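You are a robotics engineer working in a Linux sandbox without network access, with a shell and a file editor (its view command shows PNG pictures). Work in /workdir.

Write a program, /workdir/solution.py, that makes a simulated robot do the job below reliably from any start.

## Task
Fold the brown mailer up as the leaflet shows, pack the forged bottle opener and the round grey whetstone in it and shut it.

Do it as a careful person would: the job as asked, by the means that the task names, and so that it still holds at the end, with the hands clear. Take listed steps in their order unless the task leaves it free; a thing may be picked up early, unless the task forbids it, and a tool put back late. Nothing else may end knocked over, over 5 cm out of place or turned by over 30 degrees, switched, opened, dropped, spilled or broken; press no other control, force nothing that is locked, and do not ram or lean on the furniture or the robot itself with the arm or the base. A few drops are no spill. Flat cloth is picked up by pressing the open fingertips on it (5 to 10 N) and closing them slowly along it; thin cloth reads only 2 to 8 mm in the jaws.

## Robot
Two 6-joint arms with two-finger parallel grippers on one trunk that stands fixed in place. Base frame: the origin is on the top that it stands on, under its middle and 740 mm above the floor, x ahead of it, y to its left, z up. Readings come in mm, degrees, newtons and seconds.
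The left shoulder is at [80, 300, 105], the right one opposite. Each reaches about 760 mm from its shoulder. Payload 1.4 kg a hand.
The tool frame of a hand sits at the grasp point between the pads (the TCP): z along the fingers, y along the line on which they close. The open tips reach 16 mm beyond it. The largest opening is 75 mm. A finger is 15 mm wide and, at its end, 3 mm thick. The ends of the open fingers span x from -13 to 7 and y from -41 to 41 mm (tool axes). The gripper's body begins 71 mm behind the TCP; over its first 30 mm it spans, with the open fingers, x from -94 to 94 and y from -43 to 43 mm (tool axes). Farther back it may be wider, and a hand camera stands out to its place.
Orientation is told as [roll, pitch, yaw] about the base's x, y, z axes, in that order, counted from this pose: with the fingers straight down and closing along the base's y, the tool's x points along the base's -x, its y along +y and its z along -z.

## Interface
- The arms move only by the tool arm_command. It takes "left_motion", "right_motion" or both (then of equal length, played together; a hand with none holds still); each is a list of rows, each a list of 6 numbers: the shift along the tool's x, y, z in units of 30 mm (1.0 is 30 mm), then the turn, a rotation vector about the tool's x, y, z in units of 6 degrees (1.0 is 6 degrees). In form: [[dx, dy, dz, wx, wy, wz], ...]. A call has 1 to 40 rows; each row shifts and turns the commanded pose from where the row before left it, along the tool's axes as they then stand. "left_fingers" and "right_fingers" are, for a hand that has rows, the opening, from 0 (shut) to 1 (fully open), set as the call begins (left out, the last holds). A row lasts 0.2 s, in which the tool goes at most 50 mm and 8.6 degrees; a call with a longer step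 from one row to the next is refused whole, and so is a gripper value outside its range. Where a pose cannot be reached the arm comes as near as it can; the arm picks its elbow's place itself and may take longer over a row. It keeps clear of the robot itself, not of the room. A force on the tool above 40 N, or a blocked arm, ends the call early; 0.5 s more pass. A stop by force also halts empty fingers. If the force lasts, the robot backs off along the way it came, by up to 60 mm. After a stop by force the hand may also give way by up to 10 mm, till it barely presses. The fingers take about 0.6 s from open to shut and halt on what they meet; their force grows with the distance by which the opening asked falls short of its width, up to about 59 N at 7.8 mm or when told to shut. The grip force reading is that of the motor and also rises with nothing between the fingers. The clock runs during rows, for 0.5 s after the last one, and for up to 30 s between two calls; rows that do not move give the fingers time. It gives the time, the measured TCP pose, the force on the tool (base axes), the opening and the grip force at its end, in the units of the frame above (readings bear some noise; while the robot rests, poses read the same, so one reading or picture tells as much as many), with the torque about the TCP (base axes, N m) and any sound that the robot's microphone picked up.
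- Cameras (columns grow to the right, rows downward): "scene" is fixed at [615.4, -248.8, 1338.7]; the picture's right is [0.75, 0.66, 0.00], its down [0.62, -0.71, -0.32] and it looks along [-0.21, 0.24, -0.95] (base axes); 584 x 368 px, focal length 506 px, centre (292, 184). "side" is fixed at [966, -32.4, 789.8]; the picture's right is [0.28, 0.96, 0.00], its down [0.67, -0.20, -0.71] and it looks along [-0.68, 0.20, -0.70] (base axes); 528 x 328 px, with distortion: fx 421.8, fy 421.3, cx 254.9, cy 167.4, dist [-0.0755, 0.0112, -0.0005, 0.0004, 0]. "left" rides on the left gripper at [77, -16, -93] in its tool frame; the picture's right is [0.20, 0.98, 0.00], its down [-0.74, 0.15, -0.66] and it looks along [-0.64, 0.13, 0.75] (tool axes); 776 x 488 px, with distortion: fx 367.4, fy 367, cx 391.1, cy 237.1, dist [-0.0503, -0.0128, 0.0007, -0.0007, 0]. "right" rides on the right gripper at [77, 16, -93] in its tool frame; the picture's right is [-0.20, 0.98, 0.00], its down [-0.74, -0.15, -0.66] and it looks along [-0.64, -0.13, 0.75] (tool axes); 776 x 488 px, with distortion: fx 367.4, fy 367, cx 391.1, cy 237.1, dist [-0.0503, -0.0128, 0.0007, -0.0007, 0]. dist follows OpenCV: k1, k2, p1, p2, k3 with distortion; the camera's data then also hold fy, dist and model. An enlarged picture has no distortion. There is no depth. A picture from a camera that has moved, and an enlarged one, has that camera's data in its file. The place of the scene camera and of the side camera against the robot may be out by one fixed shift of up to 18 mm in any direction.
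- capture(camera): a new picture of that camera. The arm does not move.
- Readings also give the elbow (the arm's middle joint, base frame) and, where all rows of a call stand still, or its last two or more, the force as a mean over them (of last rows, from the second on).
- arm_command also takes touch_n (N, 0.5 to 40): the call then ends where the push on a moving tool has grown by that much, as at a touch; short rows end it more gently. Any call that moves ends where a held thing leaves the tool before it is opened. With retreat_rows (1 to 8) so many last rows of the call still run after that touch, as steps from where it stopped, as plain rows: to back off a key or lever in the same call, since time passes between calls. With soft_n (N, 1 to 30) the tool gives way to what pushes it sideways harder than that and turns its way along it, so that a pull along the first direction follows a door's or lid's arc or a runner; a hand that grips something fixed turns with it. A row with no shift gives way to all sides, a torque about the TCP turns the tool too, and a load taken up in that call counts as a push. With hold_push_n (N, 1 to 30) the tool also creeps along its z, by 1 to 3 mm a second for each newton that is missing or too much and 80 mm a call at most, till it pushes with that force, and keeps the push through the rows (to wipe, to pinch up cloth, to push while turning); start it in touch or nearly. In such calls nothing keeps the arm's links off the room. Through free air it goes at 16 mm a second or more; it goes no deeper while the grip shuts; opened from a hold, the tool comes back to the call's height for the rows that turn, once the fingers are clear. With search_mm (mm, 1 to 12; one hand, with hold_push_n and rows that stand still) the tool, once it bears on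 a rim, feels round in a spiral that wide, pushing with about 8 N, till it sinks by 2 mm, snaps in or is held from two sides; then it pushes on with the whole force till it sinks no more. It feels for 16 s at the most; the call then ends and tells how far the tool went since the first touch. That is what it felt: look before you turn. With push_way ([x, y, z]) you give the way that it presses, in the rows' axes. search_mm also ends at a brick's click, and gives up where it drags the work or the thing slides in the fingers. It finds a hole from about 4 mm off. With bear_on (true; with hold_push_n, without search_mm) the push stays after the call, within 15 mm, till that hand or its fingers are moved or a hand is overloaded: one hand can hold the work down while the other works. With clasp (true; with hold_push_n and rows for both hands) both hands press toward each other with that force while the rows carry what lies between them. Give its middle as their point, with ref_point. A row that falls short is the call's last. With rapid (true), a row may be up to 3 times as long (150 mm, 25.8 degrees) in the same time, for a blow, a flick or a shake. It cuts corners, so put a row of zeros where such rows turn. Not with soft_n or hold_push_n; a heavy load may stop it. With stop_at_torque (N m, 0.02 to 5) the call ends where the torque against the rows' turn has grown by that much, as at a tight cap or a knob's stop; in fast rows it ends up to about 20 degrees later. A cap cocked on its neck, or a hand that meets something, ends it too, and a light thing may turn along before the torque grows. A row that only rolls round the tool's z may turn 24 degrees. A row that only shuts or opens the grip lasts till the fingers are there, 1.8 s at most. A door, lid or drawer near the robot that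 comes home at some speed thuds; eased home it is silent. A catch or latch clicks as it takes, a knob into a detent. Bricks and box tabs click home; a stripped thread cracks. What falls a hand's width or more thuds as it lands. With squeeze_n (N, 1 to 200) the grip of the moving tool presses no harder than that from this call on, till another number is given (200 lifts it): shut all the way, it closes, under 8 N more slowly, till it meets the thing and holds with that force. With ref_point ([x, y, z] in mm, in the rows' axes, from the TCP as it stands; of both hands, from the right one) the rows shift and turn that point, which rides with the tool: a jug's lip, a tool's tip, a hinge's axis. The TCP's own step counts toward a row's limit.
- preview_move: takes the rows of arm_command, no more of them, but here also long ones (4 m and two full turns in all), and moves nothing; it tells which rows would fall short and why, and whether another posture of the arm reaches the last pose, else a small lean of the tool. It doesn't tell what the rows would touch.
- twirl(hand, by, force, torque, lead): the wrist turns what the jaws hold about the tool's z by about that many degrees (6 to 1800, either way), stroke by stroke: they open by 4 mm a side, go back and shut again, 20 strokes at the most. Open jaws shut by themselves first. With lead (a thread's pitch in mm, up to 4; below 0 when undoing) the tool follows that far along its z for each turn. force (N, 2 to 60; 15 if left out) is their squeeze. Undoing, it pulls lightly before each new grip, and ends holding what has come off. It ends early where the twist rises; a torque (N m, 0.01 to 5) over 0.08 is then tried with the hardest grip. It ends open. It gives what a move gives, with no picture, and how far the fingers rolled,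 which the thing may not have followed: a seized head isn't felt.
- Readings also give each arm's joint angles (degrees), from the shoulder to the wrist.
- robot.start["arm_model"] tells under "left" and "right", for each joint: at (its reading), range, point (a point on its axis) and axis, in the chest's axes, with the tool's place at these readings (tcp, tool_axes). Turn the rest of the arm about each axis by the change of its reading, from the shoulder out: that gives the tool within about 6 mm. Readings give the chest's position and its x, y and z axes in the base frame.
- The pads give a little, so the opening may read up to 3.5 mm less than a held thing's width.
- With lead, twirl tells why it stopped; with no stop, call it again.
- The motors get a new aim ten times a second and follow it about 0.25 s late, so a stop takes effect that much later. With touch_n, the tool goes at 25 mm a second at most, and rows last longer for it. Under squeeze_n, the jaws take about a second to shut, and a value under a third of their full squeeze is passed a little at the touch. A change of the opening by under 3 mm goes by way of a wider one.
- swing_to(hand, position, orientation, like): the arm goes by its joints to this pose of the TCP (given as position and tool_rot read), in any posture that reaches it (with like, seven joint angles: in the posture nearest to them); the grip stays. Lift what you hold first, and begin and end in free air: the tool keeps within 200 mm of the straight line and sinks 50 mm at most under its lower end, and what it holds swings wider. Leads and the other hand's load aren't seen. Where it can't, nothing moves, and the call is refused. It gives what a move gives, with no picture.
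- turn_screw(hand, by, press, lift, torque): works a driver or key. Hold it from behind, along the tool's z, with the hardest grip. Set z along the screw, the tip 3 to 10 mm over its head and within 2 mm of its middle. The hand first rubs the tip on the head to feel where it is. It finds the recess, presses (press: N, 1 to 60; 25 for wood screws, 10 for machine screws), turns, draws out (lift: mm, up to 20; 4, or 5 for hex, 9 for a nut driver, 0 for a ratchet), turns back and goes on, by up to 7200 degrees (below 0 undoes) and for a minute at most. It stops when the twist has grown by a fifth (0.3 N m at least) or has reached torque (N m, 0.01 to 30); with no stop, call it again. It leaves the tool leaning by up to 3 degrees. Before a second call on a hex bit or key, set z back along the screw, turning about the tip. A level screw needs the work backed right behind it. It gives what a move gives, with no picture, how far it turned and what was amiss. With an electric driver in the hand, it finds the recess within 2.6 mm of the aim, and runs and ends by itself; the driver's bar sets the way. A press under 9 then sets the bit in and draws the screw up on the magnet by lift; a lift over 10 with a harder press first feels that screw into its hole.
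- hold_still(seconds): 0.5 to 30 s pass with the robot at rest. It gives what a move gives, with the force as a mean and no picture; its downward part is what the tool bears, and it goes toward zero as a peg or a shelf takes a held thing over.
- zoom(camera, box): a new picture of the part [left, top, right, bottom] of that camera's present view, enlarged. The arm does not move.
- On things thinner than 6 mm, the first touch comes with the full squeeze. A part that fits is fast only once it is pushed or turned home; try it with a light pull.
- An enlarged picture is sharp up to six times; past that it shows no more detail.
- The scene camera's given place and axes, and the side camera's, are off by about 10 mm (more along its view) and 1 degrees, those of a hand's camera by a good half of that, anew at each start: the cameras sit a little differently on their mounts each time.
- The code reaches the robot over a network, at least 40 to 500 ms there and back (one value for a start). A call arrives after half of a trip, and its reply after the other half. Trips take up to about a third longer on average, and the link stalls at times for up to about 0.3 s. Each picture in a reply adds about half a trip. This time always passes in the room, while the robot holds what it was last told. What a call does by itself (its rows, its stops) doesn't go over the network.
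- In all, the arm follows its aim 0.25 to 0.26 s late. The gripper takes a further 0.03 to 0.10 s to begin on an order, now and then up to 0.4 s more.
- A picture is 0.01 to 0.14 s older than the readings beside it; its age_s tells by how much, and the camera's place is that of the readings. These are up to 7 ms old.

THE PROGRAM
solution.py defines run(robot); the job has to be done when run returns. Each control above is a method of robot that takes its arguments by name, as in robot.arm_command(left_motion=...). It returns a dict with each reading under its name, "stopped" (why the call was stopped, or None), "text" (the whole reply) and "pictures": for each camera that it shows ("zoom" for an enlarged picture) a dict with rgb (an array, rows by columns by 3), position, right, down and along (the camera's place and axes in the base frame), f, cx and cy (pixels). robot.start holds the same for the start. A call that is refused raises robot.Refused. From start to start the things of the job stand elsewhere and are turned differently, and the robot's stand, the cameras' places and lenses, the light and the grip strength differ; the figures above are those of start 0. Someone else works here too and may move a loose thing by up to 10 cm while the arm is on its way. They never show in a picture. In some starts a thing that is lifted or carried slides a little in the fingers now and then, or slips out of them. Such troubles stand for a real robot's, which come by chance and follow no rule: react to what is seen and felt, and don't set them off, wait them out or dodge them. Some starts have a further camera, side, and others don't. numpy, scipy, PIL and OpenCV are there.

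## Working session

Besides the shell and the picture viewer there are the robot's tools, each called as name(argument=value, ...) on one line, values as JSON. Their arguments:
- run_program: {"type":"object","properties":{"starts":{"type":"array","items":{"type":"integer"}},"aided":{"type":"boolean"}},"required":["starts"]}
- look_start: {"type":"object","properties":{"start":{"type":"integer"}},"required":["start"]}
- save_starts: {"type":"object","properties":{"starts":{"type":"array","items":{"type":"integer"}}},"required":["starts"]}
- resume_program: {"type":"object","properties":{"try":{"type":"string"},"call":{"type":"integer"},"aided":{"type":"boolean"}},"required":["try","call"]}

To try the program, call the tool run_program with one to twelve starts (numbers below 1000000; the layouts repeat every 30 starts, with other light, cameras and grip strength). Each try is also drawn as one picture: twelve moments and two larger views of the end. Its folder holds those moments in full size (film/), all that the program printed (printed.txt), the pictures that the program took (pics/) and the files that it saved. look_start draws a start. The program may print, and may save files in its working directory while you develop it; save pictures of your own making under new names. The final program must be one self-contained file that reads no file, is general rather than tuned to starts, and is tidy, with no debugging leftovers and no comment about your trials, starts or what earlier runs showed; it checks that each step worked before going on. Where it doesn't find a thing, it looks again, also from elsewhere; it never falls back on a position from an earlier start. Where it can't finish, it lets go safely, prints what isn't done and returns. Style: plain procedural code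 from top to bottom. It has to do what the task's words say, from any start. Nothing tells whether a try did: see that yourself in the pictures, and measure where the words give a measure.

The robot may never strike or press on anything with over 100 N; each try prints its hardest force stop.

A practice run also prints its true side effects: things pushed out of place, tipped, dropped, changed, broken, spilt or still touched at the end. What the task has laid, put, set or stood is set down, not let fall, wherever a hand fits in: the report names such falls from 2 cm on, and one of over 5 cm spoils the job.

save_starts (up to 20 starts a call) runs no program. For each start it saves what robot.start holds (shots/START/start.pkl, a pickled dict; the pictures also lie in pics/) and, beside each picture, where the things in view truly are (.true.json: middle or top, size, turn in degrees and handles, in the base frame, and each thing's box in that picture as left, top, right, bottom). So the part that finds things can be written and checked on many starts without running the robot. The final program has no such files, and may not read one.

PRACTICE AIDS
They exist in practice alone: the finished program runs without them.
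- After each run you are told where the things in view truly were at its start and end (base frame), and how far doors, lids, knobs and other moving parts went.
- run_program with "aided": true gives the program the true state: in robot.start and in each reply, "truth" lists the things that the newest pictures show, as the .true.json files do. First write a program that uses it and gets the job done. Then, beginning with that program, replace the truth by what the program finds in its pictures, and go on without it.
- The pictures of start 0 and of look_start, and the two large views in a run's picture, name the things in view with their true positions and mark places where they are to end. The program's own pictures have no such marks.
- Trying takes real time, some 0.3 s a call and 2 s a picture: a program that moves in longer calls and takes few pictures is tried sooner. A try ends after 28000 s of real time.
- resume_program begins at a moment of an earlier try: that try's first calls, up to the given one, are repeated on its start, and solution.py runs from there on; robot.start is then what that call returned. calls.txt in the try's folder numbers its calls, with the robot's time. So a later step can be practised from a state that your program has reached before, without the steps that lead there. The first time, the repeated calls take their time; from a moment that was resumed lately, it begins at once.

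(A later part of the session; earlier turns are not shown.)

```bash
cd /workdir; wc -l dev/*.py; cat dev/rng.sh; cat dev/ov.sh; ls runs | tail -20
```

```text
    12 dev/an.py
   253 dev/arm.py
    28 dev/build.py
   457 dev/carry.py
    34 dev/clear.py
    56 dev/dbg.py
    29 dev/dry.py
    22 dev/e1.py
    16 dev/e10.py
     4 dev/e11.py
     7 dev/e12.py
    15 dev/e13.py
    45 dev/e14.py
    26 dev/e15.py
     6 dev/e16.py
     5 dev/e17.py
    20 dev/e18.py
    11 dev/e19.py
    17 dev/e2.py
     6 dev/e20.py
    22 dev/e21.py
    22 dev/e22.py
    11 dev/e23.py
     4 dev/e24.py
    10 dev/e25.py
    17 dev/e26.py
    15 dev/e27.py
     6 dev/e28.py
    32 dev/e29.py
    17 dev/e3.py
     6 dev/e30.py
     5 dev/e31.py
     2 dev/e32.py
     8 dev/e33.py
     6 dev/e34.py
     6 dev/e35.py
     7 dev/e36.py
     7 dev/e37.py
    30 dev/e4.py
    15 dev/e5.py
    13 dev/e6.py
    16 dev/e7.py
    21 dev/e8.py
    17 dev/e9.py
   133 dev/find.py
   137 dev/fit.py
   100 dev/fit_old.py
   357 dev/fold.py
    43 dev/ft.py
     6 dev/head.py
   248 dev/job.py
    24 dev/kin.py
    98 dev/lib0.py
   109 dev/main.py
   128 dev/model.py
   133 dev/model_old.py
    37 dev/opt.py
   171 dev/pack.py
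    12 dev/rep.py
    12 dev/rl.py
   143 dev/see.py
    20 dev/selfc.py
    48 dev/selffit.py
     9 dev/sheet.py
   160 dev/sim.py
    36 dev/tidy.py
    27 dev/util.py
    24 dev/vt.py
     8 dev/where.py
    24 dev/wrap.py
  3631 total
#!/bin/bash
# rng.sh RUNDIR FROM TO [WIDTH] [names of folds to drop]
awk -v a=$2 -v b=$3 '{ if (match($0,/#[0-9]+/)) n=substr($0,RSTART+1,RLENGTH-1)+0; else if ($1=="look") n=$3+0; else if ($1=="REMARK") n=$2+0; if (n>=a && n<=b) print }' /workdir/runs/$1/log.txt | grep -vE "^MARK|stops so far: [0-9], the hardest at [0-9]+ N'\]|^    [a-zA-Z ]|^Traceback" | sed -E "s/ chg \[[^]]*\]//; s/ dq \[[^]]*\]//; s/ ~[a-z]+[-+]?=[-0-9]+//g; s/ (${5:-zz})[-+]?=[-0-9]+//g; s/ [a-z]+[-+]?=-?[0-2]( |$)/ /g; s/ [a-z]+[-+]?=-?[0-2]( |$)/ /g; s/ t[0-9]+ / /; s/np.float..//g; s/ 2.0 0//; s/ +/ /g; s/\[ /[/g; s/ box / /; s/good //" | cut -c1-${4:-130}
#!/bin/bash
# overview of a run
for d in /workdir/runs/$1*; do echo "== $(basename $d) $(grep -E "^MARK s[0-9]" $d/log.txt | awk '{printf "%s:%s ",substr($2,2),$3}')"; grep -E "REMARK|FAILED|Trouble|Error|RANGE|Not done" $d/log.txt | grep -v "left the tool" | sed -E "s/np.float64//; s/ \| box.*//; s/ hand out of reach, approached as far as the arm can//; s/<run_path>.//; s/look ([lr])[a-z]+ ([0-9]+) FAILED/\1\2F/; s/REMARK ([0-9]+) \['heard: ([a-z, ]*).*/\1 \2/; s/REMARK ([0-9]+) .*stopped in row [0-9]+ \(([lr]).*passed its limit.*/\1 \2STOP/; s/REMARK ([0-9]+) ..([lr]).*would meet (the [a-z']+ [a-z]+).*short by ([0-9.]+).*/\1 \2 meets \3 \4/; s/RANGE ([lr]).*/\1RANGE/; s/Trouble: (the )?/!/" | uniq | cut -c1-110 | tr '\n' ';' | sed 's/  */ /g' | cut -c1-${2:-420}; echo; done
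070_start130
070_start132
070_start133
070_start136
070_start138
070_start69
070_start97
071_start132
072_start132
073_start132
074_start140
074_start141
074_start144
074_start146
074_start147
074_start148
074_start152
074_start165
074_start166
074_start169
```

```bash
cd /workdir; cat dev/head.py dev/arm.py
```

```text
"""Folds the mailer, packs the bottle opener and the whetstone in it and shuts it.

A model of the mailer's cut is fitted to the hand cameras' pictures before each touch. That gives the mailer's
place, the angles of its folds and the errors of the arms' readings. Lengths are in mm and angles in degrees;
most waypoints are given in the box's frame, and s is +1 for the right hand's side and -1 for the left's.
"""


# The arms: joint ranges, stiffness (N mm per radian) and link lengths.
SIDE = {"left": 1, "right": -1}
RANGE = np.array([[-148, 173], [-88, 118], [2, 175], [-88, 88], [2, 178], [-118, 118]], float)
STIFFNESS = np.array([80, 80, 80, 10, 10, 10]) * 1e3
UPPER, FORE, FORE_BEND, WRIST, TOOL = 264.0, 252.24, np.radians(13.76), 74.0, np.array([44.1, 0, 165.9])
UP, TIP = np.array([0, 0, 1.0]), np.array([0, 0, 16.0])
FINGER = [(16, -5, 5, 0, 2.5), (0, -13, 7, 0, 4.5), (-10, -24, 7, 0, 6.5), (-20, -35, 7, 0, 10),
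          (-35, -52, 8, 0, 16.5), (-57, -85, 10, 0, 26)]
state = {}


def about(i, angle):
    """Rotation about the x, y or z axis, in radians."""
    m, j, k = np.eye(3), (i + 1) % 3, (i + 2) % 3
    m[j, j] = m[k, k] = np.cos(angle)
    m[k, j], m[j, k] = np.sin(angle), -np.sin(angle)
    return m


def turn_of(matrix):
    """Rotation vector in degrees."""
    return np.degrees(Rotation.from_matrix(matrix).as_rotvec())


def forward(hand, joints):
    """Place and axes of the TCP."""
    s, q = SIDE[hand], np.radians(joints)
    a, b, c = q[1], q[1] + q[2] - FORE_BEND, q[1] + q[2] + q[3]
    swing = about(2, -s * q[0])
    wrist = swing @ [20 + UPPER * np.sin(a) + FORE * np.sin(b) + WRIST * np.sin(c), 0,
                     UPPER * np.cos(a) + FORE * np.cos(b) + WRIST * np.cos(c)] + [60, 300 * s, 105]
    axes = swing @ about(1, c) @ about(0, -s * (q[4] - np.pi / 2)) @ about(2, -s * q[5])
    return wrist + axes @ TOOL, axes


def inverse(hand, place, axes):
    """Joint angles for a pose of the TCP, and by how much they stay within reach."""
    s = SIDE[hand]
    w = place - axes @ TOOL - [60, 300 * s, 105]
    swing = np.arctan2(w[1], w[0])
    m = about(2, -swing) @ axes
    pitch = np.arctan2(m[0, 2], m[2, 2]) % (2 * np.pi)
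    r, z = np.hypot(w[0], w[1]) - 20 - WRIST * np.sin(pitch), w[2] - WRIST * np.cos(pitch)
    bend = np.arccos(np.clip((r * r + z * z - UPPER ** 2 - FORE ** 2) / (2 * UPPER * FORE), -1, 1))
    lift = np.arctan2(r, z) - np.arctan2(FORE * np.sin(bend), UPPER + FORE * np.cos(bend))
    q = np.degrees([-s * swing, lift, bend + FORE_BEND, pitch - lift - bend - FORE_BEND,
                    np.pi / 2 - s * np.arcsin(np.clip(-m[1, 2], -1, 1)), -s * np.arctan2(m[1, 0], m[1, 1])])
    return q, min(np.min(q - RANGE[:, 0]), np.min(RANGE[:, 1] - q), UPPER + FORE - np.hypot(r, z))


def jacobian(hand, joints, point):
    """Shift of a point of the tool (mm) and the tool's turn (degrees) for one degree of each joint."""
    place, axes = forward(hand, joints)
    columns = []
    for step in np.eye(6) * 0.01:
        p, r = forward(hand, joints + step)
        d = r @ axes.T
        columns.append(np.r_[p + r @ point - place - axes @ point, np.degrees([d[2, 1], d[0, 2], d[1, 0]])] / 0.01)
    return np.array(columns).T


def call(name, **arguments):
    """One call to the robot; keeps the newest readings and counts the clicks that it hears."""
    try:
        reply = getattr(state["robot"], name)(**arguments)
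    except state["robot"].Refused as refusal:
        raise Stuck("a call was refused: %s" % refusal)
    if "left_position" in reply:
        state["reply"] = reply
        state["clicks"] += reply["text"].count("click")
    return reply


def joints_read(hand):
    return np.delete(np.array(state["reply"][hand + "_joint angles"], float), 2)


def joints_now(hand):
    """The joint readings, refined by the pose reading."""
    reply = state["reply"]
    axes = Rotation.from_euler("xyz", reply[hand + "_tool_rot"], degrees=True).as_matrix() @ np.diag([-1.0, 1, -1])
    q = joints_read(hand)
    p, r = forward(hand, q)
    slope = jacobian(hand, q, np.zeros(3))
    miss = np.r_[reply[hand + "_position"] - p, turn_of(axes @ r.T)]
    weight = np.diag([1, 1, 1, 4, 4, 4]) / 0.3 ** 2
    return q + np.linalg.solve(slope.T @ weight @ slope + np.eye(6) / 0.12 ** 2, slope.T @ weight @ miss)


def offsets(hand):
    """By how much the true joint angles differ from their readings."""
    return state["belief"][3:9] if hand == "left" else state["belief"][9:15]


def box_frame():
    x, y, yaw = state["belief"][:3]
    return np.array([x, y, 0.0]), spin(UP, yaw)


def width(hand):
    return state["reply"][hand + "_width"]


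def hand_pose(hand, point=TIP):
    """Where a point of the tool truly is, and the tool's axes, in the box's frame."""
    p, r = forward(hand, joints_now(hand) + offsets(hand))
    centre, frame = box_frame()
    return frame.T @ (p + r @ point - centre), frame.T @ r


def pose(place, axes, point=TIP, push=(0, 0, 0)):
    """A waypoint in the box's frame: that point of the tool at that place, pushing with that force."""
    return np.array(place, float), axes, np.array(point, float), np.array(push, float)


def pointing(z, x):
    """Tool axes with the fingers along z and the camera's side toward x."""
    z = unit(z)
    x = unit(np.array(x, float) - z * np.dot(x, z))
    return np.stack([x, np.cross(z, x), z], 1)


def solve(hand, waypoint):
    """Joint readings at a waypoint, the extra aim that gives its push, and the room left in reach."""
    place, axes, point, push = waypoint
    centre, frame = box_frame()
    q, room = inverse(hand, centre + frame @ (place - axes @ point), frame @ axes)
    extra = np.zeros(6)
    if push.any():
        extra = np.degrees(np.degrees(jacobian(hand, q, point)[:3].T @ (frame @ push)) / STIFFNESS)
    q = q - offsets(hand)
    return q, extra, min(room, inverse(hand, *forward(hand, q + extra))[1])


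def within_range(hand, waypoint, extra):
    """Joint readings for a waypoint. At the end of a joint's range the point stays in place and the tool turns."""
    q, _, room = solve(hand, waypoint)
    low, high = RANGE[:, 0] + 1 - extra, RANGE[:, 1] - 1 - extra
    if room < -25:
        raise Stuck("the %s arm cannot reach that far" % hand)
    if np.all((low < q) & (q < high)):
        return q
    place, axes = forward(hand, q)

    def miss(x):
        p, r = forward(hand, x)
        return np.r_[p - place + (r - axes) @ waypoint[2], turn_of(r @ axes.T) / 2]

    print("   RANGE", hand, q)
    return least_squares(miss, np.clip(q, low + 0.1, high - 0.1), bounds=(low, high), xtol=1e-4).x


def trace(hand, waypoints, step, turn):
    """Joint goals and extra aims, one for each row, along straight lines through the waypoints."""
    p, r = forward(hand, state["goal"][hand] + offsets(hand))
    centre, frame = box_frame()
    p, r, had, out = frame.T @ (p - centre), frame.T @ r, state["extra"][hand], []
    for place, axes, point, push in waypoints:
        start, rotation = p + r @ point, turn_of(axes @ r.T)
        extra = solve(hand, (place, axes, point, push))[1]
        count = int(np.ceil(max(np.linalg.norm(place - start) / step, np.linalg.norm(rotation) / turn,
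                                np.abs(extra - had).max() / 2.5, 1)))
        for t in np.arange(1, count + 1) / count:
            between = pose(start + t * (place - start), Rotation.from_rotvec(np.radians(rotation * t)).as_matrix() @ r, point)
            out.append((within_range(hand, between, had + t * (extra - had)), had + t * (extra - had)))
        p, r, had = place - axes @ point, axes, extra
    return out


def take_stock(hand):
    """Takes the measured pose as the commanded one, as the robot does at the start and after a stop."""
    q = joints_now(hand)
    state["goal"][hand], state["aim"][hand] = q, forward(hand, q)
    state["extra"][hand], state["lead"][hand] = np.zeros(6), np.zeros(6)


def play(plans, fingers=None, rest=0, retries=1, **options):
    """Runs joint goals on one or both arms, leading each joint by its friction. After a jolt it goes on once."""
    fingers, count = fingers or {}, max(len(plan) for plan in plans.values())
    aims = {}
    for hand, plan in plans.items():
        plan = plan or [(state["goal"][hand], state["extra"][hand])]
        at, lead, aims[hand] = joints_now(hand), state["lead"][hand], []
        if state["extra"][hand].any():
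            at = state["goal"][hand]
        for q, extra in plan + plan[-1:] * (max(count, 1) - len(plan)):
            moving = np.abs(q - at) > 0.1
            lead = np.where(moving, np.sign(q - at), lead)
            at = np.where(moving, q, at)
            aims[hand].append(np.clip(q + extra + lead * state["slack"][hand] + state["bias"][hand],
                                      RANGE[:, 0] + 0.5, RANGE[:, 1] - 0.5))
        state["goal"][hand], state["extra"][hand], state["lead"][hand] = *plan[-1], lead
    rows = {hand: [] for hand in plans}
    for i in range(max(count, 1)):
        ends = {hand: forward(hand, aims[hand][i]) for hand in plans}
        parts = max(int(max(np.linalg.norm(ends[h][0] - state["aim"][h][0]) / 48,
                            np.linalg.norm(turn_of(state["aim"][h][1].T @ ends[h][1])) / 8.4)) + 1 for h in plans)
        for hand in plans:
            (p, r), (p1, r1) = state["aim"][hand], ends[hand]
            rotation = turn_of(r.T @ r1) / parts
            for _ in range(parts):
                rows[hand].append([float(v) for v in np.r_[r.T @ (p1 - p) / parts / 30, rotation / 6]])
                r = r @ Rotation.from_rotvec(np.radians(rotation)).as_matrix()
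            state["aim"][hand] = ends[hand]
    for hand in plans:
        rows[hand] += [[0.0] * 6] * rest
    for first in range(0, len(rows[hand]), 40):
        arguments = {h + "_motion": rows[h][first:first + 40] for h in plans}
        arguments.update({h + "_fingers": float(np.clip(mm / 75, 0, 1)) for h, mm in fingers.items()})
        reply = call("arm_command", **arguments, **options)
        if reply["stopped"] or "out of reach" in reply["text"]:
            why = reply["stopped"] or "out of reach"
            nearly = all(np.linalg.norm(reply[hand + "_position"] - forward(hand, state["goal"][hand])[0]) < 14 for hand in plans)
            plans = {hand: plans.get(hand) or [(state["goal"][hand], state["extra"][hand])] for hand in (SIDE if reply["stopped"] else plans)}
            for hand in plans:
                take_stock(hand)
            if "touch_n" in options or not reply["stopped"] and nearly:
                return
            left_go, jolted = "left the tool" in why, "passed its limit" in why
            if left_go and state["carrying"]:
                raise Stuck("the %s slipped out of the fingers" % state["carrying"][0])
            if not left_go and not (jolted and retries):
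                raise Stuck("a move was stopped: " + why[:90])
            done = max(min(range(len(plan)), key=lambda i: np.abs(plan[i][0] - state["goal"][hand]).max()) for hand, plan in plans.items())
            return play({hand: plan[min(done, len(plan) - 1):] for hand, plan in plans.items()}, fingers, rest, retries - jolted, **options)


def move(hand, waypoints, opening=None, step=20, turn=6, rest=0, **options):
    """Moves one hand along straight lines; step and turn are those of a row of 0.2 s."""
    play({hand: trace(hand, waypoints, step, turn)}, None if opening is None else {hand: opening}, rest, **options)


def swing(goals, fingers=None):
    """Moves hands through free air to lists of joint angles."""
    plans = {}
    for hand, stations in goals.items():
        q, plans[hand] = state["goal"][hand], []
        for goal in np.array(stations, float):
            count = int(np.abs((goal - q) / [5, 5, 6, 7, 7, 8]).max()) + 2
            plans[hand] += [(q + (goal - q) * t, np.zeros(6)) for t in np.arange(1, count + 1) / count]
            q = goal
    play(plans, fingers)


def travel(waypoints, fingers=None):
    """Moves hands through free air, joint by joint."""
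    swing({hand: [within_range(hand, waypoint, 0) for waypoint in way] for hand, way in waypoints.items()}, fingers)


class Stuck(Exception):
    """A step that cannot be done."""
```

```bash
cd /workdir; cat dev/carry.py dev/pack.py dev/main.py
```

```text
# For each thing: the jaws' opening round it, the widths at which they hold it, and half its length.
JAWS = {OPENER: (40, 11, 25), STONE: (75, 48, 59)}
EXTENT = {OPENER: 67, STONE: 28}


def foot(hand):
    return np.array([60.0, 300 * SIDE[hand]])


def bearing(way):
    return np.degrees(np.arctan2(way[1], way[0]))


def heading_to(degrees):
    return np.array([np.cos(np.radians(degrees)), np.sin(np.radians(degrees))])


def from_box(x, y):
    centre, frame = box_frame()
    return (centre + frame @ [x, y, 0])[:2]


def on_table(stance, up=0.0, push=0.0):
    """The waypoint of a stance: the fingertips' x, y, z in the base frame, the heading toward which the hand leans
    and has its camera, that lean, and its lean aside."""
    x, y, z, heading, tilt, side = stance
    toward = spin(UP, heading - state["belief"][2]) @ X
    return pose(to_box([x, y, z + up]), spin(toward, side) @ leaning(toward, tilt, toward), push=-push * UP)


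def across(hand, start, end):
    """Waypoints from one stance to another that keep clear of the arm's own foot."""
    ends = np.array([start, end], float)
    ends[:, :2] -= foot(hand)
    ends[:, 3] = [wrapped(stance[3] - bearing(-stance[:2])) for stance in ends]
    least, way = np.linalg.norm(ends[:, :2], axis=1).min(), []
    for t in np.linspace(0, 1, 7)[1:]:
        stance = ends[0] + t * (ends[1] - ends[0])
        stance[3] += bearing(-stance[:2])
        stance[:2] = foot(hand) + stance[:2] * max(1, min(least + 150 * min(t, 1 - t), 260) / np.linalg.norm(stance[:2]))
        way.append(on_table(stance))
    return way


def leaflet_room(places):
    """How far places are from the leaflet's stand."""
    x, y, yaw = state["leaflet"]
    local = (places - [x, y]) @ spin(UP, yaw)[:2, :2]
    return np.linalg.norm(np.maximum(np.abs(local - [0, 96]) - [210, 96], 0), axis=-1)


def body_room(hand, waypoint):
    """Roughly how far a hand keeps from the robot's post and feet and from the leaflet."""
    place, axes = forward(hand, solve(hand, waypoint)[0])
    corners = [[x, y, z] for x, half, z in ((0, 25, 16), (-50, 35, -35), (-94, 43, -80), (104, 25, -105), (-44, 35, -190)) for y in (-half, half)]
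    points = place + corners @ axes.T
    post = np.linalg.norm(points[:, :2] - [10, 0], axis=1) - np.where(points[:, 2] < 70, 62, 30)
    feet = [np.linalg.norm(np.maximum(np.abs(points[:, :2] - foot(h)) - [0, 45] * (points[:, 2:] < 50), 0), axis=1) - 75 for h in SIDE]
    return min(post.min(), np.min(feet), leaflet_room(points[:, :2]).min() - 15)


def way_is_clear(hand, waypoints):
    """Asks the robot whether the arm gets through these waypoints without meeting itself."""
    goals = [solve(hand, waypoint) for waypoint in waypoints]
    if min(room for _, _, room in goals) < 1:
        return False
    rows, (p, r), q = [], state["aim"][hand], state["goal"][hand]
    for goal, _, _ in goals:
        count = min(int(np.abs(goal - q).max() / 8) + 1, 40 // len(goals))
        for t in np.arange(1, count + 1) / count:
            p1, r1 = forward(hand, q + t * (goal - q))
            rows.append([float(v) for v in np.r_[r.T @ (p1 - p) / 30, turn_of(r.T @ r1) / 6]])
            p, r = p1, r1
        q = goal
    return "fall short" not in call("preview_move", **{hand + "_motion": rows})["text"]


def lookouts():
    """Pictures of the table from ever more places; the arms move only when one more is asked for."""
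    yield from map(picture, state["shift"])
    swing({hand: [ALOFT] for hand in SIDE}, dict.fromkeys(SIDE, 75))
    for hand in SIDE:
        for turn, roll in ((0, 105), (35, 105), (35, -105), (0, -105)):
            swing({hand: [np.add(ALOFT, [turn, 0, 0, 12, 0, roll])]})
            pictures = [picture(hand)] + [picture("scene")] * (turn > 0 and roll > 0)
            swing({hand: [ALOFT]})
            yield from pictures


def search(name, pictures=()):
    """Looks for a thing all over the table, but not on the leaflet, in the tray or where a closer look has shown that it isn't."""
    best, (*middle, yaw) = (None, 0.5), state["leaflet"]
    leaflet = [[*middle, 0] + spin(UP, yaw) @ [x, *point] for x in (-205, 205) for point in ((5, 0), (110, 230), (185, 0))]
    tray = [[*from_box(x, y), z] for x, y, z in product((-110, 110), (-65, 65), (0, 110))]
    for pic in chain(pictures, lookouts()):
        pic = {**pic, "mask": pic["mask"].copy()}
        for place in state["not at"][name]:
            (u, v), depth = project(pic, [*place[:2], 8])
            if depth > 100:
                cv2.circle(pic["mask"], (int(u), int(v)), int(40 * pic["f"] / depth), 1, -1)
        for corners in [leaflet] + [tray] * bool(state["locked"]):
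            outline, depth = project(pic, corners)
            if depth.min() > 30:
                cv2.fillConvexPoly(pic["mask"], cv2.convexHull(np.clip(outline, -3000, 3000).astype(np.int32)), 1)
        best = max(best, find_thing(name, pic, np.array([300.0, 0]), 720, 4.0), key=lambda match: match[1])
        print("   search", name, best)
        if best[1] > 0.64:
            break
    if best[0] is None:
        raise Stuck("the %s is nowhere to be seen" % name)
    state["things"][name] = best[0]


def grasps(name, hand):
    """Ways to take a thing, the best first: hand, shift along the opener, turn against the thing, lean and lean aside."""
    x, y, yaw = state["things"][name]
    home, rated = bearing(foot(hand) - [x, y]) - yaw, []
    if name == STONE:
        ways = [(0, home + turn, 0) for turn in (0, -25, 25, -50, 50, -80, 80)]
    else:
        ways = product((8, -15, -35), (0, 180), (0, -10, 10, -20, 20, -30, 30))
    for (shift, turn, side), tilt in product(ways, (25, 17, 32, 8, 37, 42, 46, -4)):
        grasp = hand, shift, turn, tilt, side
        stations = [on_table(stance_for(state["things"][name], grasp), up) for up in (0, 25)]
        room = min(solve(hand, waypoint)[2] for waypoint in stations)
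        if room > 2:
            cost = abs(tilt - 25) + 1.5 * abs(side) + abs(shift - 8) / 2 + abs(wrapped(turn - home)) / 20
            rated.append((cost - 2 * min(room, 10) - 1.5 * min(body_room(hand, stations[0]), 30), grasp))
    return [grasp for _, grasp in sorted(rated)]


def effort(name, hand):
    """How ill a hand is suited to take a thing: far from it, with an unknown camera, or after missing."""
    distance = np.linalg.norm(foot(hand) - state["things"][name][:2])
    return distance / 100 + 40 * (hand not in state["calibrated"]) + 20 * state["misses"][hand]


def stance_for(thing, grasp):
    """The stance of a grasp on a thing that lies at (x, y, yaw)."""
    _, shift, turn, tilt, side = grasp
    place = thing[:2] + heading_to(thing[2]) * shift - heading_to(thing[2] + turn) * 4
    return np.r_[place, max(2, tilt - 37), thing[2] + turn, tilt, side]


def overlook(name, hand, stance, share):
    """A stance above another, drawn back by that share of what brings the whole thing into the camera's view."""
    heading = heading_to(stance[3])
    back = share * (EXTENT[name] - 26 + (state["things"][name][:2] - stance[:2]) @ heading)
    above = np.r_[stance[:2] + back * heading, 50, stance[3], min(stance[4], 17), stance[5]]
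    for _ in range(30):
        if solve(hand, on_table(above))[2] > 4:
            return above
        above[:2] += 8 * unit(foot(hand) - above[:2])
    return stance + [0, 0, 23, 0, 0, 0]


def descent(stance, margin=0):
    """The way down to a stance, or one that is that much nearer to the robot's post."""
    stance = np.r_[stance[:2] + margin * unit([10, 0] - stance[:2]), stance[2:]]
    return [on_table(stance, 20), on_table(stance)]


def gate(hand, z=96):
    """The stance beside the folded tray through which a hand comes and goes."""
    s = -SIDE[hand]
    return np.r_[from_box(230 * s, 48), z, state["belief"][2] + 90 - 100 * s, 22, 0]


def aside(s):
    """Where the hand on side s leaves the tray to the other."""
    return pose([255 * s, 15, 125], posed(s, 22, -4, 20))


def close_look(name, hand):
    """Finds a thing under a hand's camera, and tells whether it lies about as expected. If it doesn't show, what
    the fingers hide is filled in from a second picture. A thing that is not found is forgotten."""
    expected, pic = state["things"].pop(name), picture(hand)
    found, score = find_thing(name, pic, expected[:2], 150, 2.0)
    if score < 0.55:
        grip(hand, 0)
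        shut = picture(hand)
        grip(hand, 75)
        pic.update(rgb=np.where(pic["mask"][..., None], shut["rgb"], pic["rgb"]), mask=pic["mask"] & shut["mask"])
        found, score = find_thing(name, pic, expected[:2], 150, 2.0)
    if score < 0.45:
        found, score = find_thing(name, pic, expected[:2], 40, 2.0)
        score *= 1.4
    print("   near", found, score, expected)
    if score < 0.45:
        if from_above(pic, expected, 30, 3, 8)[1].mean() > 0.7:
            state["not at"][name].append(expected)
        else:
            state["misses"][hand] += 1
        return False
    if name == STONE:
        found[2] = expected[2]
    elif score < 0.65 and abs(wrapped(found[2] - expected[2])) > 160:
        found[2] += 180
    state["things"][name] = found
    return np.linalg.norm(found[:2] - expected[:2]) < 55 and abs(wrapped(found[2] - expected[2])) < 25


def pick_up(name, grasp, above):
    """Grips a thing and lifts it a little. Gives the grasp as it came out and the hand's stance, or None."""
    hand, thing = grasp[0], state["things"][name]
    stance = stance_for(thing, grasp)
    if not way_is_clear(hand, descent(stance, 4)):
        return None
    move(hand, descent(stance)[:1], JAWS[name][0], step=10)
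    move(hand, descent(stance)[1:], step=10)
    grip(hand, 0)
    if not JAWS[name][1] < width(hand) < JAWS[name][2]:
        state["misses"][hand] += 1
        grip(hand, JAWS[name][0])
        move(hand, [on_table(stance, 25), on_table(above)])
        return None
    state["carrying"] = name, hand
    late = (from_box(*hand_pose(hand)[0][:2]) - stance[:2]) @ heading_to(thing[2]) * (name == OPENER)
    move(hand, [on_table(stance, 25)], step=10); say("lifted %.0f" % late, hand)
    return (hand, grasp[1] + late, *grasp[2:]), stance + [0, 0, 25, 0, 0, 0]


def take(name, hands, tray):
    """Looks at a thing from near by, grips it and lifts it a little. Gives the grasp and the stance, if it did."""
    for hand in hands:
        if tray:
            travel({hand: [on_table(gate(hand))]})
        grip(hand, 75, rest=0)
        ways = grasps(name, hand)[:25]
        first = 3 * state["misses"][hand] % max(len(ways), 1)
        for grasp, share in product(ways[first:] + ways[:first], (1, 0.5, 0)):
            stance = stance_for(state["things"][name], grasp)
            above = overlook(name, hand, stance, share)
            way = across(hand, gate(hand), above) if tray else [on_table(above)]
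            if way_is_clear(hand, way + descent(stance, 6)):
                break
        else:
            continue
        print("   grasp", name, grasp, share)
        travel({hand: way})
        taken = close_look(name, hand) and pick_up(name, grasp, above)
        if not taken and tray:
            travel({hand: way[-2::-1] + [on_table(gate(hand))]})
        elif not taken:
            swing({hand: [ALOFT]})
        return taken
    raise Stuck("the %s is out of reach" % name)


def set_down(name, hand, stance, up):
    """Lowers the thing in the hand till it rests, lets go and lifts the hand that far."""
    if width(hand) < JAWS[name][1]:
        raise Stuck("the %s slipped out of the fingers" % name)
    move(hand, [on_table(stance, 10), on_table(stance), on_table(stance, 0, 2)], step=5); say("down", hand)
    state["carrying"], state["things"][name][:2] = None, stance[:2]
    move(hand, [on_table(stance, 1)], width(hand) + 9, rest=2)
    move(hand, [on_table(stance, up)], step=15)


def ground_map(pictures):
    """Places on a grid, and how far each is from the table's edge and from whatever stands on the table."""
    cell, centre = 10.0, np.array([300.0, 0])
    seen = ground = 0
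    for pic in pictures:
        colour, valid = from_above(pic, centre, 800, cell, 0)
        light, warmth = ground_of(colour, valid)
        seen = seen + valid.astype(np.float32)
        ground = ground + (valid & (warmth > -0.05) & (warmth < 0.4) & (np.abs(light) < 0.4) & (colour[..., 1] > -0.05)).astype(np.float32)
    share = sum(weight * cv2.GaussianBlur(ground, (0, 0), blur) for weight, blur in ((1, 2), (0.05, 8)))
    share /= sum(weight * cv2.GaussianBlur(seen, (0, 0), blur) for weight, blur in ((1, 2), (0.05, 8))) + 0.002
    steps = np.arange(-800, 801, cell)
    grid = centre + np.stack(np.meshgrid(steps, steps), -1)
    free = share > 0.62
    for place in [[10, 0], *map(foot, SIDE), *state["things"].values(), state["belief"]]:
        free |= np.linalg.norm(grid - place[:2], axis=-1) < 65
    free |= leaflet_room(grid) < 40
    room = cv2.distanceTransform(free.astype(np.uint8), cv2.DIST_L2, 5) * cell
    labels = cv2.connectedComponents((room > 45).astype(np.uint8))[1]
    return grid, room * (labels == labels.flat[np.linalg.norm(grid - state["belief"][:2], axis=-1).argmin()])


def card_room(places):
    """How far places are from where the flat mailer lies, slides and turns."""
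    start, end = state["belief"][:3], spot_for(state["belief"][2])
    rim = EDGES[1][::6] @ spin(UP, start[2])[:2, :2].T
    room = np.linalg.norm(places - TURNING_SPOT, axis=-1) - 250
    for t in np.linspace(0, 1, 6):
        room = np.minimum(room, cKDTree(rim + start[:2] + t * (end - start)[:2]).query(places)[0])
    return room


def in_the_way(name):
    x, y, yaw = state["things"][name]
    return card_room(np.array([x, y]) + np.outer([-1, 0, 1], heading_to(yaw)) * (EXTENT[name] - 28)).min() < -5


def parking(name, hand, grid, room):
    """Places for a thing that is in the way, the best first, and the room that the best leaves. Where this hand
    has none, they are places at which the other hand can take the thing over."""
    def distance(place):
        return np.linalg.norm(grid - place[:2], axis=-1)

    other = state["things"][STONE if name == OPENER else OPENER]
    reach = distance(foot(hand))
    room = np.min([room - 70, distance(other) - 110, leaflet_room(grid) - 90, (reach - 200) / 2, 580 - reach, grid[..., 0] - 100], 0)
    clear = np.min([room, card_room(grid) - EXTENT[name], grid[..., 1] * SIDE[hand] - 80], 0)
    if clear.max() > -15:
        merit = np.minimum(clear, 45) - distance(state["things"][name]) / 40
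    else:
        merit = np.min([room, 520 - distance(foot(hand) * [1, -1]), grid[..., 0] - 160], 0).clip(None, 15) - distance(state["things"][name]) / 10
    return [grid.reshape(-1, 2)[i] for i in np.argsort(-merit, None)[:40:4]], clear.max()


def park(name):
    """Moves a thing out of the mailer's way."""
    places = {hand: parking(name, hand, *state["ground"]) for hand in SIDE}
    taken = take(name, sorted(SIDE, key=lambda hand: effort(name, hand) - np.clip(places[hand][1], -20, 15)), False)
< truncated lines 320-436 >
... 45); shot("down")
    move(hand, way[::-1], step=25)
    travel({hand: [aside(s)]})
    before = state["belief"][:2].copy()
    doubt(3, 1.5)
    see(hand, {"back": 3, "lid": 3})
    if np.linalg.norm(state["belief"][:2] - before) > 20:
        raise Stuck("the tray was pushed aside")


def pack(name):
    travel({HAND[s]: [aside(s)] for s in HAND})
    for _ in range(6):
        if name not in state["things"]:
            search(name)
        place = state["things"][name][:2]
        if np.all(np.abs(to_box([*place, 0])[:2]) < [80, 45]):
            return
        taken = take(name, sorted(SIDE, key=lambda hand: effort(name, hand)), True)
        if taken:
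            carry_in(name, *taken)
    raise Stuck("the %s could not be picked up" % name)


def beside(s):
    """Where the hand on side s sees the whole open mailer."""
    return pose([185 * s, -15, 150], posed(s, 38, -8, 55))


def steady(s):
    """The hand on side s presses two fingertips on its side wall."""
    hold(s, [94 * s, -24, 65], posed(s, 54, 0, 0), 14, up=45, opening=32)


def crease_tuck(s):
    """Pinches the tuck and bends it forward, then sweeps it on toward the lid with a fingertip."""
    hand = HAND[s]

    def held(folds, away=0.0):
        place, panel = on_panel("tuck", folds, 45 * s, 233, -CARD / 2)
        axes = pointing(panel @ [-s, -1, 0], panel @ [s, -1, 0])
        return pose(place - away * axes[:, 2], axes)

    def behind(angle, off, back, lid, push):
        place, panel = on_panel("tuck", {"lid": lid, "tuck": angle}, 35 * s, 255, off)
        return pose(place, posed(s, 37, back, 17), push=push * panel[:, 2])

    steady(-s)
    move(hand, [pose([170 * s, -10, 170], posed(s, 45, -15, 20)), pose([125 * s, 5, 215], posed(s, 48, -15, 10))], 34, step=25, turn=8)
    doubt(2, 1)
    see(hand, {"back": 3, "lid": 3, "tuck": 3}); say("over", hand)
    move(hand, [held({}, 62), held({})], step=12); say("astride", hand); shot("astride", (500, -200, 300), (0, 0, 120))
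    grip(hand, 0, 25)
    state["folds"]["back"] = 91
    move(hand, [held({"lid": 6, "tuck": a}) for a in np.linspace(fold("tuck"), 80, 6)], turn=5, rest=12); say("bent", hand); shot("bent", (500, -200, 300), (0, 0, 120))
    move(hand, [held({"lid": 3, "tuck": a}) for a in (60, 42)])
    grip(hand, 24)
    move(hand, [held({"lid": 3, "tuck": 42}, 65)], step=15)
    state["folds"].update(tuck=42, lid=0, back=88)
    move(hand, [behind(40, 45, 0, 3, 0)], 0)
    look(hand, {"back": 3, "lid": 4, "tuck": 8}); say("above", hand); shot("above", (500, -200, 300), (0, 0, 120))
    state["folds"]["back"] = 91
    for row in ((40, 14, 0, 3, 0), (40, 3, 0, 3, 0.5), (55, 3, -2, 12, 1.5), (70, 3, -5, 17, 2.5), (85, 3, -11, 16, 3), (100, 3, -18, 12, 3.5), (115, 3, -22, 6, 3.5), (128, 3, -25, 0, 3.5)):
        move(hand, [behind(*row)], step=8); say("swept %d" % row[0], hand)
    call("hold_still", seconds=5); say("dwelt", hand); shot("dwelt", (500, -200, 300), (0, 0, 120))
    place, axes = hand_pose(hand)
    move(hand, [pose(place - 60 * axes[:, 2], axes), pose([125 * s, -10, 205], posed(s, 45, -10, 20))], step=12)
    state["folds"].update(tuck=68, back=90); say("off", hand)
    withdraw(-s, [-20 * s, 0, 25], beside(-s), end=False)
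    doubt(3, 1.5)
    confirm(HAND[-s], "tuck", 58, {"back": 3, "lid": 4}); say("tuck", hand)


def crease_wings():
    """Each hand pinches a wing of the lid. In turn, one holds the lid while the other bends its wing past square."""
    def held(s, angle, away=0.0, up=3.0):
        name = "wing" + TAG[s]
        place, panel = on_panel(name, {name: angle}, 120 * s, 173, -CARD / 2)
        axes = pointing(panel @ [-0.65 * s, -1, 0], panel @ X * s)
        return pose(place - away * axes[:, 2] + up * UP, axes)

    both({HAND[s]: [pose([190 * s, -5, 150], posed(s, 32, -8, 50))] for s in HAND}, step=25, turn=8, fingers=dict.fromkeys(SIDE, 40))
    doubt(3, 1.5)
    for s in HAND:
        see(HAND[s], {"back": 3, "lid": 4, "wing" + TAG[s]: 4})
    rest = {s: fold("wing" + TAG[s]) for s in HAND}
    both({HAND[s]: [held(s, rest[s], 55), held(s, rest[s], up=0)] for s in HAND}, step=14); say("astride", *SIDE); shot("astride", (500, -200, 300), (0, 0, 120))
    both(dict.fromkeys(SIDE, []), fingers=dict.fromkeys(SIDE, 0), rest=2, squeeze_n=30); say("gripped", *SIDE)
    both({HAND[s]: [held(s, rest[s])] for s in HAND})
    for s in HAND:
        move(HAND[s], [held(s, a) for a in np.linspace(rest[s], 104, 8)], turn=6, rest=15); say("bent", *SIDE); shot("bent", (500, -200, 300), (0, 0, 120))
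        move(HAND[s], [held(s, a) for a in (90, 70, 50, 40)])
    both({HAND[s]: [held(s, 50)] for s in HAND}, fingers=dict.fromkeys(SIDE, 26), rest=2, squeeze_n=200)
    both({HAND[s]: [held(s, 50, 50), pose([180 * s, -15, 150], posed(s, 38, -8, 55))] for s in HAND}, step=18)
    state["folds"].update({"wing+": 46, "wing-": 46})
    doubt(3, 1.5)
    for s in HAND:
        confirm(HAND[s], "wing" + TAG[s], 28, {"back": 3, "lid": 4})
    say("wings")


def fold_wing(s):
    """Sweeps a creased wing nearly flat onto the lid, so that it stays square to it."""
    hand, name = HAND[s], "wing" + TAG[s]
    stance = [(55, 2, 48, 125, 6), (52, -16, 38, 125, 5), (45, -38, 18, 125, -1), (42, -48, 10, 125, -4), (42, -55, 5, 125, -6)]

    def behind(angle, off=3.0, push=0.0, shift=(0, 0, 0)):
        *lean, at, lid = [np.interp(angle, (40, 80, 120, 145, 165), values) for values in zip(*stance)]
        place, panel = on_panel(name, {name: angle, "lid": lid}, s * at, 170, off)
        return pose(place + np.array(shift) * [s, 1, 1], posed(s, *lean), push=push * panel[:, 2])

    grasp_wall(-s, 88)
    move(HAND[-s], [on_wall(-s, press=12)])
    move(hand, [beside(s)], 0, step=25, turn=8)
    see(hand, {"back": 2, "lid": 4, name: 4}); say("beside", hand)
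    first = min(fold(name) - 10, 55)
    move(hand, [behind(first, 12, 0, (30, 0, 8)), behind(first, 12)], step=15); say("behind", hand)
    for a in (first, 65, 80, 100, 120, 135, 150, 162):
        move(hand, [behind(a, 3, 1 + a / 160)], step=10)
    call("hold_still", seconds=8); say("dwelt", hand)
    move(hand, [behind(a, 4) for a in (150, 125, 100)] + [behind(80, 10), behind(75, 14, 0, (30, -5, 0))], step=14)
    move(hand, [beside(s)], step=25, turn=8)
    state["folds"][name] = 90
    confirm(hand, name, 75, {"lid": 6}); say("wing", hand)
    let_go_wall(-s)
    move(HAND[-s], [beside(-s)], step=25, turn=8)


def astride(s, lid, tuck, force=0.0, up=0.0):
    """The hand on side s with one fingertip on the lid and one on the tuck, close to their crease."""
    folds = {"lid": lid, "tuck": tuck}
    rear, front = on_panel("lid", folds, 0, 201.3)[0], on_panel("tuck", folds, 0, 227.3)[0]
    lean = np.clip(np.degrees(np.arctan2(*(rear - front)[:0:-1])), -8, 20)
    axes, opening = spin(X, lean) @ posed(s, 28, 0, 0), np.linalg.norm(rear - front)
    return pose(front + up * UP, axes, TIP - Y * np.sign(axes[1, 1]) * opening / 2, -force * UP)


def on_lid(s, angle, lean, opening, force=2.2, up=0.0, pinch=0.0):
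    """The hand on side s with its rear fingertip on the lid."""
    axes, place = spin(X, lean) @ posed(s, 30, 0, 0), on_panel("lid", {"lid": angle}, 0, 181.3)[0]
    return pose(place + up * UP, axes, TIP + Y * np.sign(axes[1, 1]) * opening / 2, pinch * Y - force * UP)


def tuck_in(s):
    """Presses the lid down by its crease and pinches the tuck in behind the front wall, while the other hand backs the tray."""
    hand, helper = HAND[s], HAND[-s]

    def backing(force=0.0, off=0.0):
        return pose([5 * s, 59 + off, 42], posed(-s, 50, 8, 12), push=-force * Y)

    lid, tuck = fold("lid"), fold("tuck"); say("over", hand)
    move(hand, [astride(s, lid, tuck, 0, up) for up in (25, 6)], step=12); shot("astride", (500, -200, 300), (0, 0, 100))
    state["folds"]["back"] = 90
    for angle in np.linspace(lid, 50, 6):
        move(hand, [astride(s, angle, tuck + 8, 2.5)], step=6)
    way = [pose([-190 * s, 70, 110], posed(-s, 45, 0, 25)), pose([-90 * s, 85, 60], backing()[1]), backing(0, 14)]; say("half", hand)
    move(helper, way, 0, step=25, turn=8)
    move(helper, [backing()], step=5); say("backed", helper)
    move(hand, [on_lid(s, 50, -6, 72, up=8)], 72, rest=1)
    move(hand, [on_lid(s, 50, -6, 72)], step=5); say("wide", hand); shot("wide", (500, -200, 300), (0, 0, 100))
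    for t in (0.3, 0.5, 0.7, 0.85, 1):
        ways = {hand: [on_lid(s, 50, 26 * t - 6, 72 - 42 * t, pinch=1.5 * t)], helper: [backing(1.5 * t)]}
        both(ways, fingers={hand: 72 - 42 * t}, rest=1, squeeze_n=15); say("pinch", hand)
    for angle, lean, force in ((58, 20, 2.8), (65, 20, 3.4), (71, 18, 4), (76, 13, 4)):
        move(hand, [on_lid(s, angle, lean, 30, force, pinch=1.5)], step=5); say("lid %d" % angle, hand)
    for angle, lean, opening, pinch in ((77, 10, 37, 1), (78, 7, 44, 0.5), (79, 6, 52, 0), (80, 6, 61, 0), (80, 8, 70, 0)):
        ways = {hand: [on_lid(s, angle, lean, opening, 4, pinch=pinch)], helper: [backing(pinch)]}
        both(ways, fingers={hand: opening}, rest=1); say("opened", hand)
    move(helper, way[::-1] + [beside(-s)], step=25, turn=8)


def shut_lid(s):
    """Brings the tuck in behind the front wall, pushes the lid home and sees from both sides that it stays shut."""
    hand = HAND[s]
    both({hand: [pose([90 * s, 10, 205], posed(s, 36, -5, 0))], HAND[-s]: [beside(-s)]}, step=25, turn=8, fingers={hand: 22})
    doubt(3, 1.5)
    see(HAND[-s], {"back": 3, "lid": 4, "tuck": 6})
    if fold("lid") < 68:
        see(hand, {"back": 3, "lid": 4, "tuck": 6})
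        tuck_in(s)
    else:
        move(hand, [on_lid(s, fold("lid"), 12, 70, 0, up) for up in (40, 6)], 70, step=12)
    for angle, force in ((85, 4), (90, 4), (90, 8)):
        move(hand, [on_lid(s, angle, 12, 70, force)], step=5); say("lid %d %d" % (angle, force), hand)
    state["folds"].update(lid=90, tuck=90)
    call("hold_still", seconds=10); shot("shut", (500, -200, 300), (0, 0, 100))
    withdraw(s, [10 * s, 0, 60], beside(s))
    both({HAND[-s]: [porch(-s)], hand: []}, step=25, turn=8, fingers=dict.fromkeys(SIDE, 0))
    call("hold_still", seconds=10)
    doubt(4, 2)
    angles = [fold("lid") for watcher in SIDE if look(watcher, {"lid": UNSURE}, share=0.55)]; say("free", hand)
    if not angles or np.mean(angles) < 85:
        raise Stuck("the lid does not look shut")


def centre_tray():
    grasp_wall(-1, 88)
    let_go_wall(-1)
    move("left", [porch(-1)], step=25, turn=8)


def let_go():
    """Sets down what is carried, opens the fingers, draws the hands back along them and raises the arms."""
    if state["carrying"]:
        (name, hand), state["carrying"] = state["carrying"], None
        place, axes = hand_pose(hand)
        state["things"][name][:2] = from_box(*place[:2])
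        if width(hand) > JAWS[name][1]:
            with suppress(Stuck):
                move(hand, [pose([*place[:2], 0], axes)], step=5, touch_n=10)
    for s, hand in HAND.items():
        place, axes = hand_pose(hand)
        with suppress(Stuck):
            move(hand, [pose(place, axes)])
        with suppress(Stuck):
            grip(hand, width(hand) + 14)
            if place[2] < 230:
                move(hand, [pose(place - 60 * axes[:, 2] + up * UP, axes) for up in (0, 25)], step=15)
        with suppress(Stuck):
            if fold("back") > 30 and np.linalg.norm(place[:2]) < 230:
                move(hand, [aside(s)], step=25, turn=8)
    swing({hand: [ALOFT] for hand in SIDE}, dict.fromkeys(SIDE, 40))


def spring_back():
    """Walls that are not locked open again once they are let go."""
    limits = {} if state["locked"] else {"front": 74, "back": 72}
    for s in HAND.keys() - state["locked"]:
        limits.update({name + TAG[s]: most for name, most in (("outer", 52), ("top", 48), ("front ear", 82), ("back ear", 82))})
    state["folds"].update({name: most for name, most in limits.items() if fold(name) > most})


def find_again(unsure):
    """Finds the mailer anew from above, and with the hands' cameras how these panels stand."""
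    for camera in state["shift"]:
        found, score = find_mailer(picture(camera), state["belief"][:2], 180, state["belief"][2] + np.arange(-42, 43, 3))
        print("   again", camera, found, score)
        if score > 0.25:
            state["belief"][:3] = found
            break
    doubt(10, 4)
    if state["folds"]:
        view = beside if len(state["locked"]) == 2 and fold("lid") < 30 else porch
        travel({HAND[s]: [aside(s), view(s)] for s in HAND})
        loose = {"front": 9, "back": 9, **dict.fromkeys(unsure, UNSURE)}
        if not any([look(hand, loose, WIDE) for hand in SIDE]):
            raise Stuck("the mailer does not look as it should")


def attempt(step, arguments, unsure):
    """Does a step. Where it goes wrong, frees the hands, takes a new look and tries again;
    but where the room blocks an arm, it only lets go."""
    for again in range(4):
        try:
            if again:
                find_again(unsure)
            step(*arguments)
            return True
        except Stuck as trouble:
            print("Trouble: %s." % trouble); say("RETRY")
            if "blocked" in str(trouble) and not state["carrying"]:
                with suppress(Stuck):
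                    play(dict.fromkeys(SIDE, []), dict.fromkeys(SIDE, 40), 2)
                break
            with suppress(Stuck):
                let_go()
            spring_back()
    return False


# What is done, by which function with which arguments, and the panels that it folds.
STEPS = [
    ("find the things", survey, [], []),
    ("set the bottle opener aside", clear_away, [OPENER], []),
    ("set the whetstone aside", clear_away, [STONE], []),
    ("slide the mailer into place", place_mailer, [], []),
    ("lift the front wall", prise, [], ["front"]),
    ("raise the front and back walls", raise_walls, [], ["back", "front"]),
    ("turn the right ears in", fold_ears, [1], ["front ear+", "back ear+"]),
    ("turn the left ears in", fold_ears, [-1], ["front ear-", "back ear-"]),
    ("lock the right side wall", close_side, [1], ["outer+", "top+", "inner+"]),
    ("lock the left side wall", close_side, [-1], ["outer-", "top-", "inner-"]),
    ("set the tray straight", centre_tray, [], []),
    ("pack the bottle opener", pack, [OPENER], []),
    ("pack the whetstone", pack, [STONE], []),
    ("crease the lid's wings", crease_wings, [], ["wing+", "wing-"]),
    ("fold the right wing in", fold_wing, [1], ["wing+"]),
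    ("fold the left wing in", fold_wing, [-1], ["wing-"]),
    ("fold the tuck", crease_tuck, [1], ["tuck"]),
    ("shut the lid", shut_lid, [1], ["lid", "tuck"]),
]


def run(robot):
    begin(robot)
    for i, (_, *step) in enumerate(STEPS):
        if not attempt(*step):
            print("Not done: %s." % "; ".join(text for text, *_ in STEPS[i:]))
            return
    with suppress(Stuck):
        travel({HAND[s]: [aside(s)] for s in HAND})
    print("The mailer is folded, packed and shut.")
```

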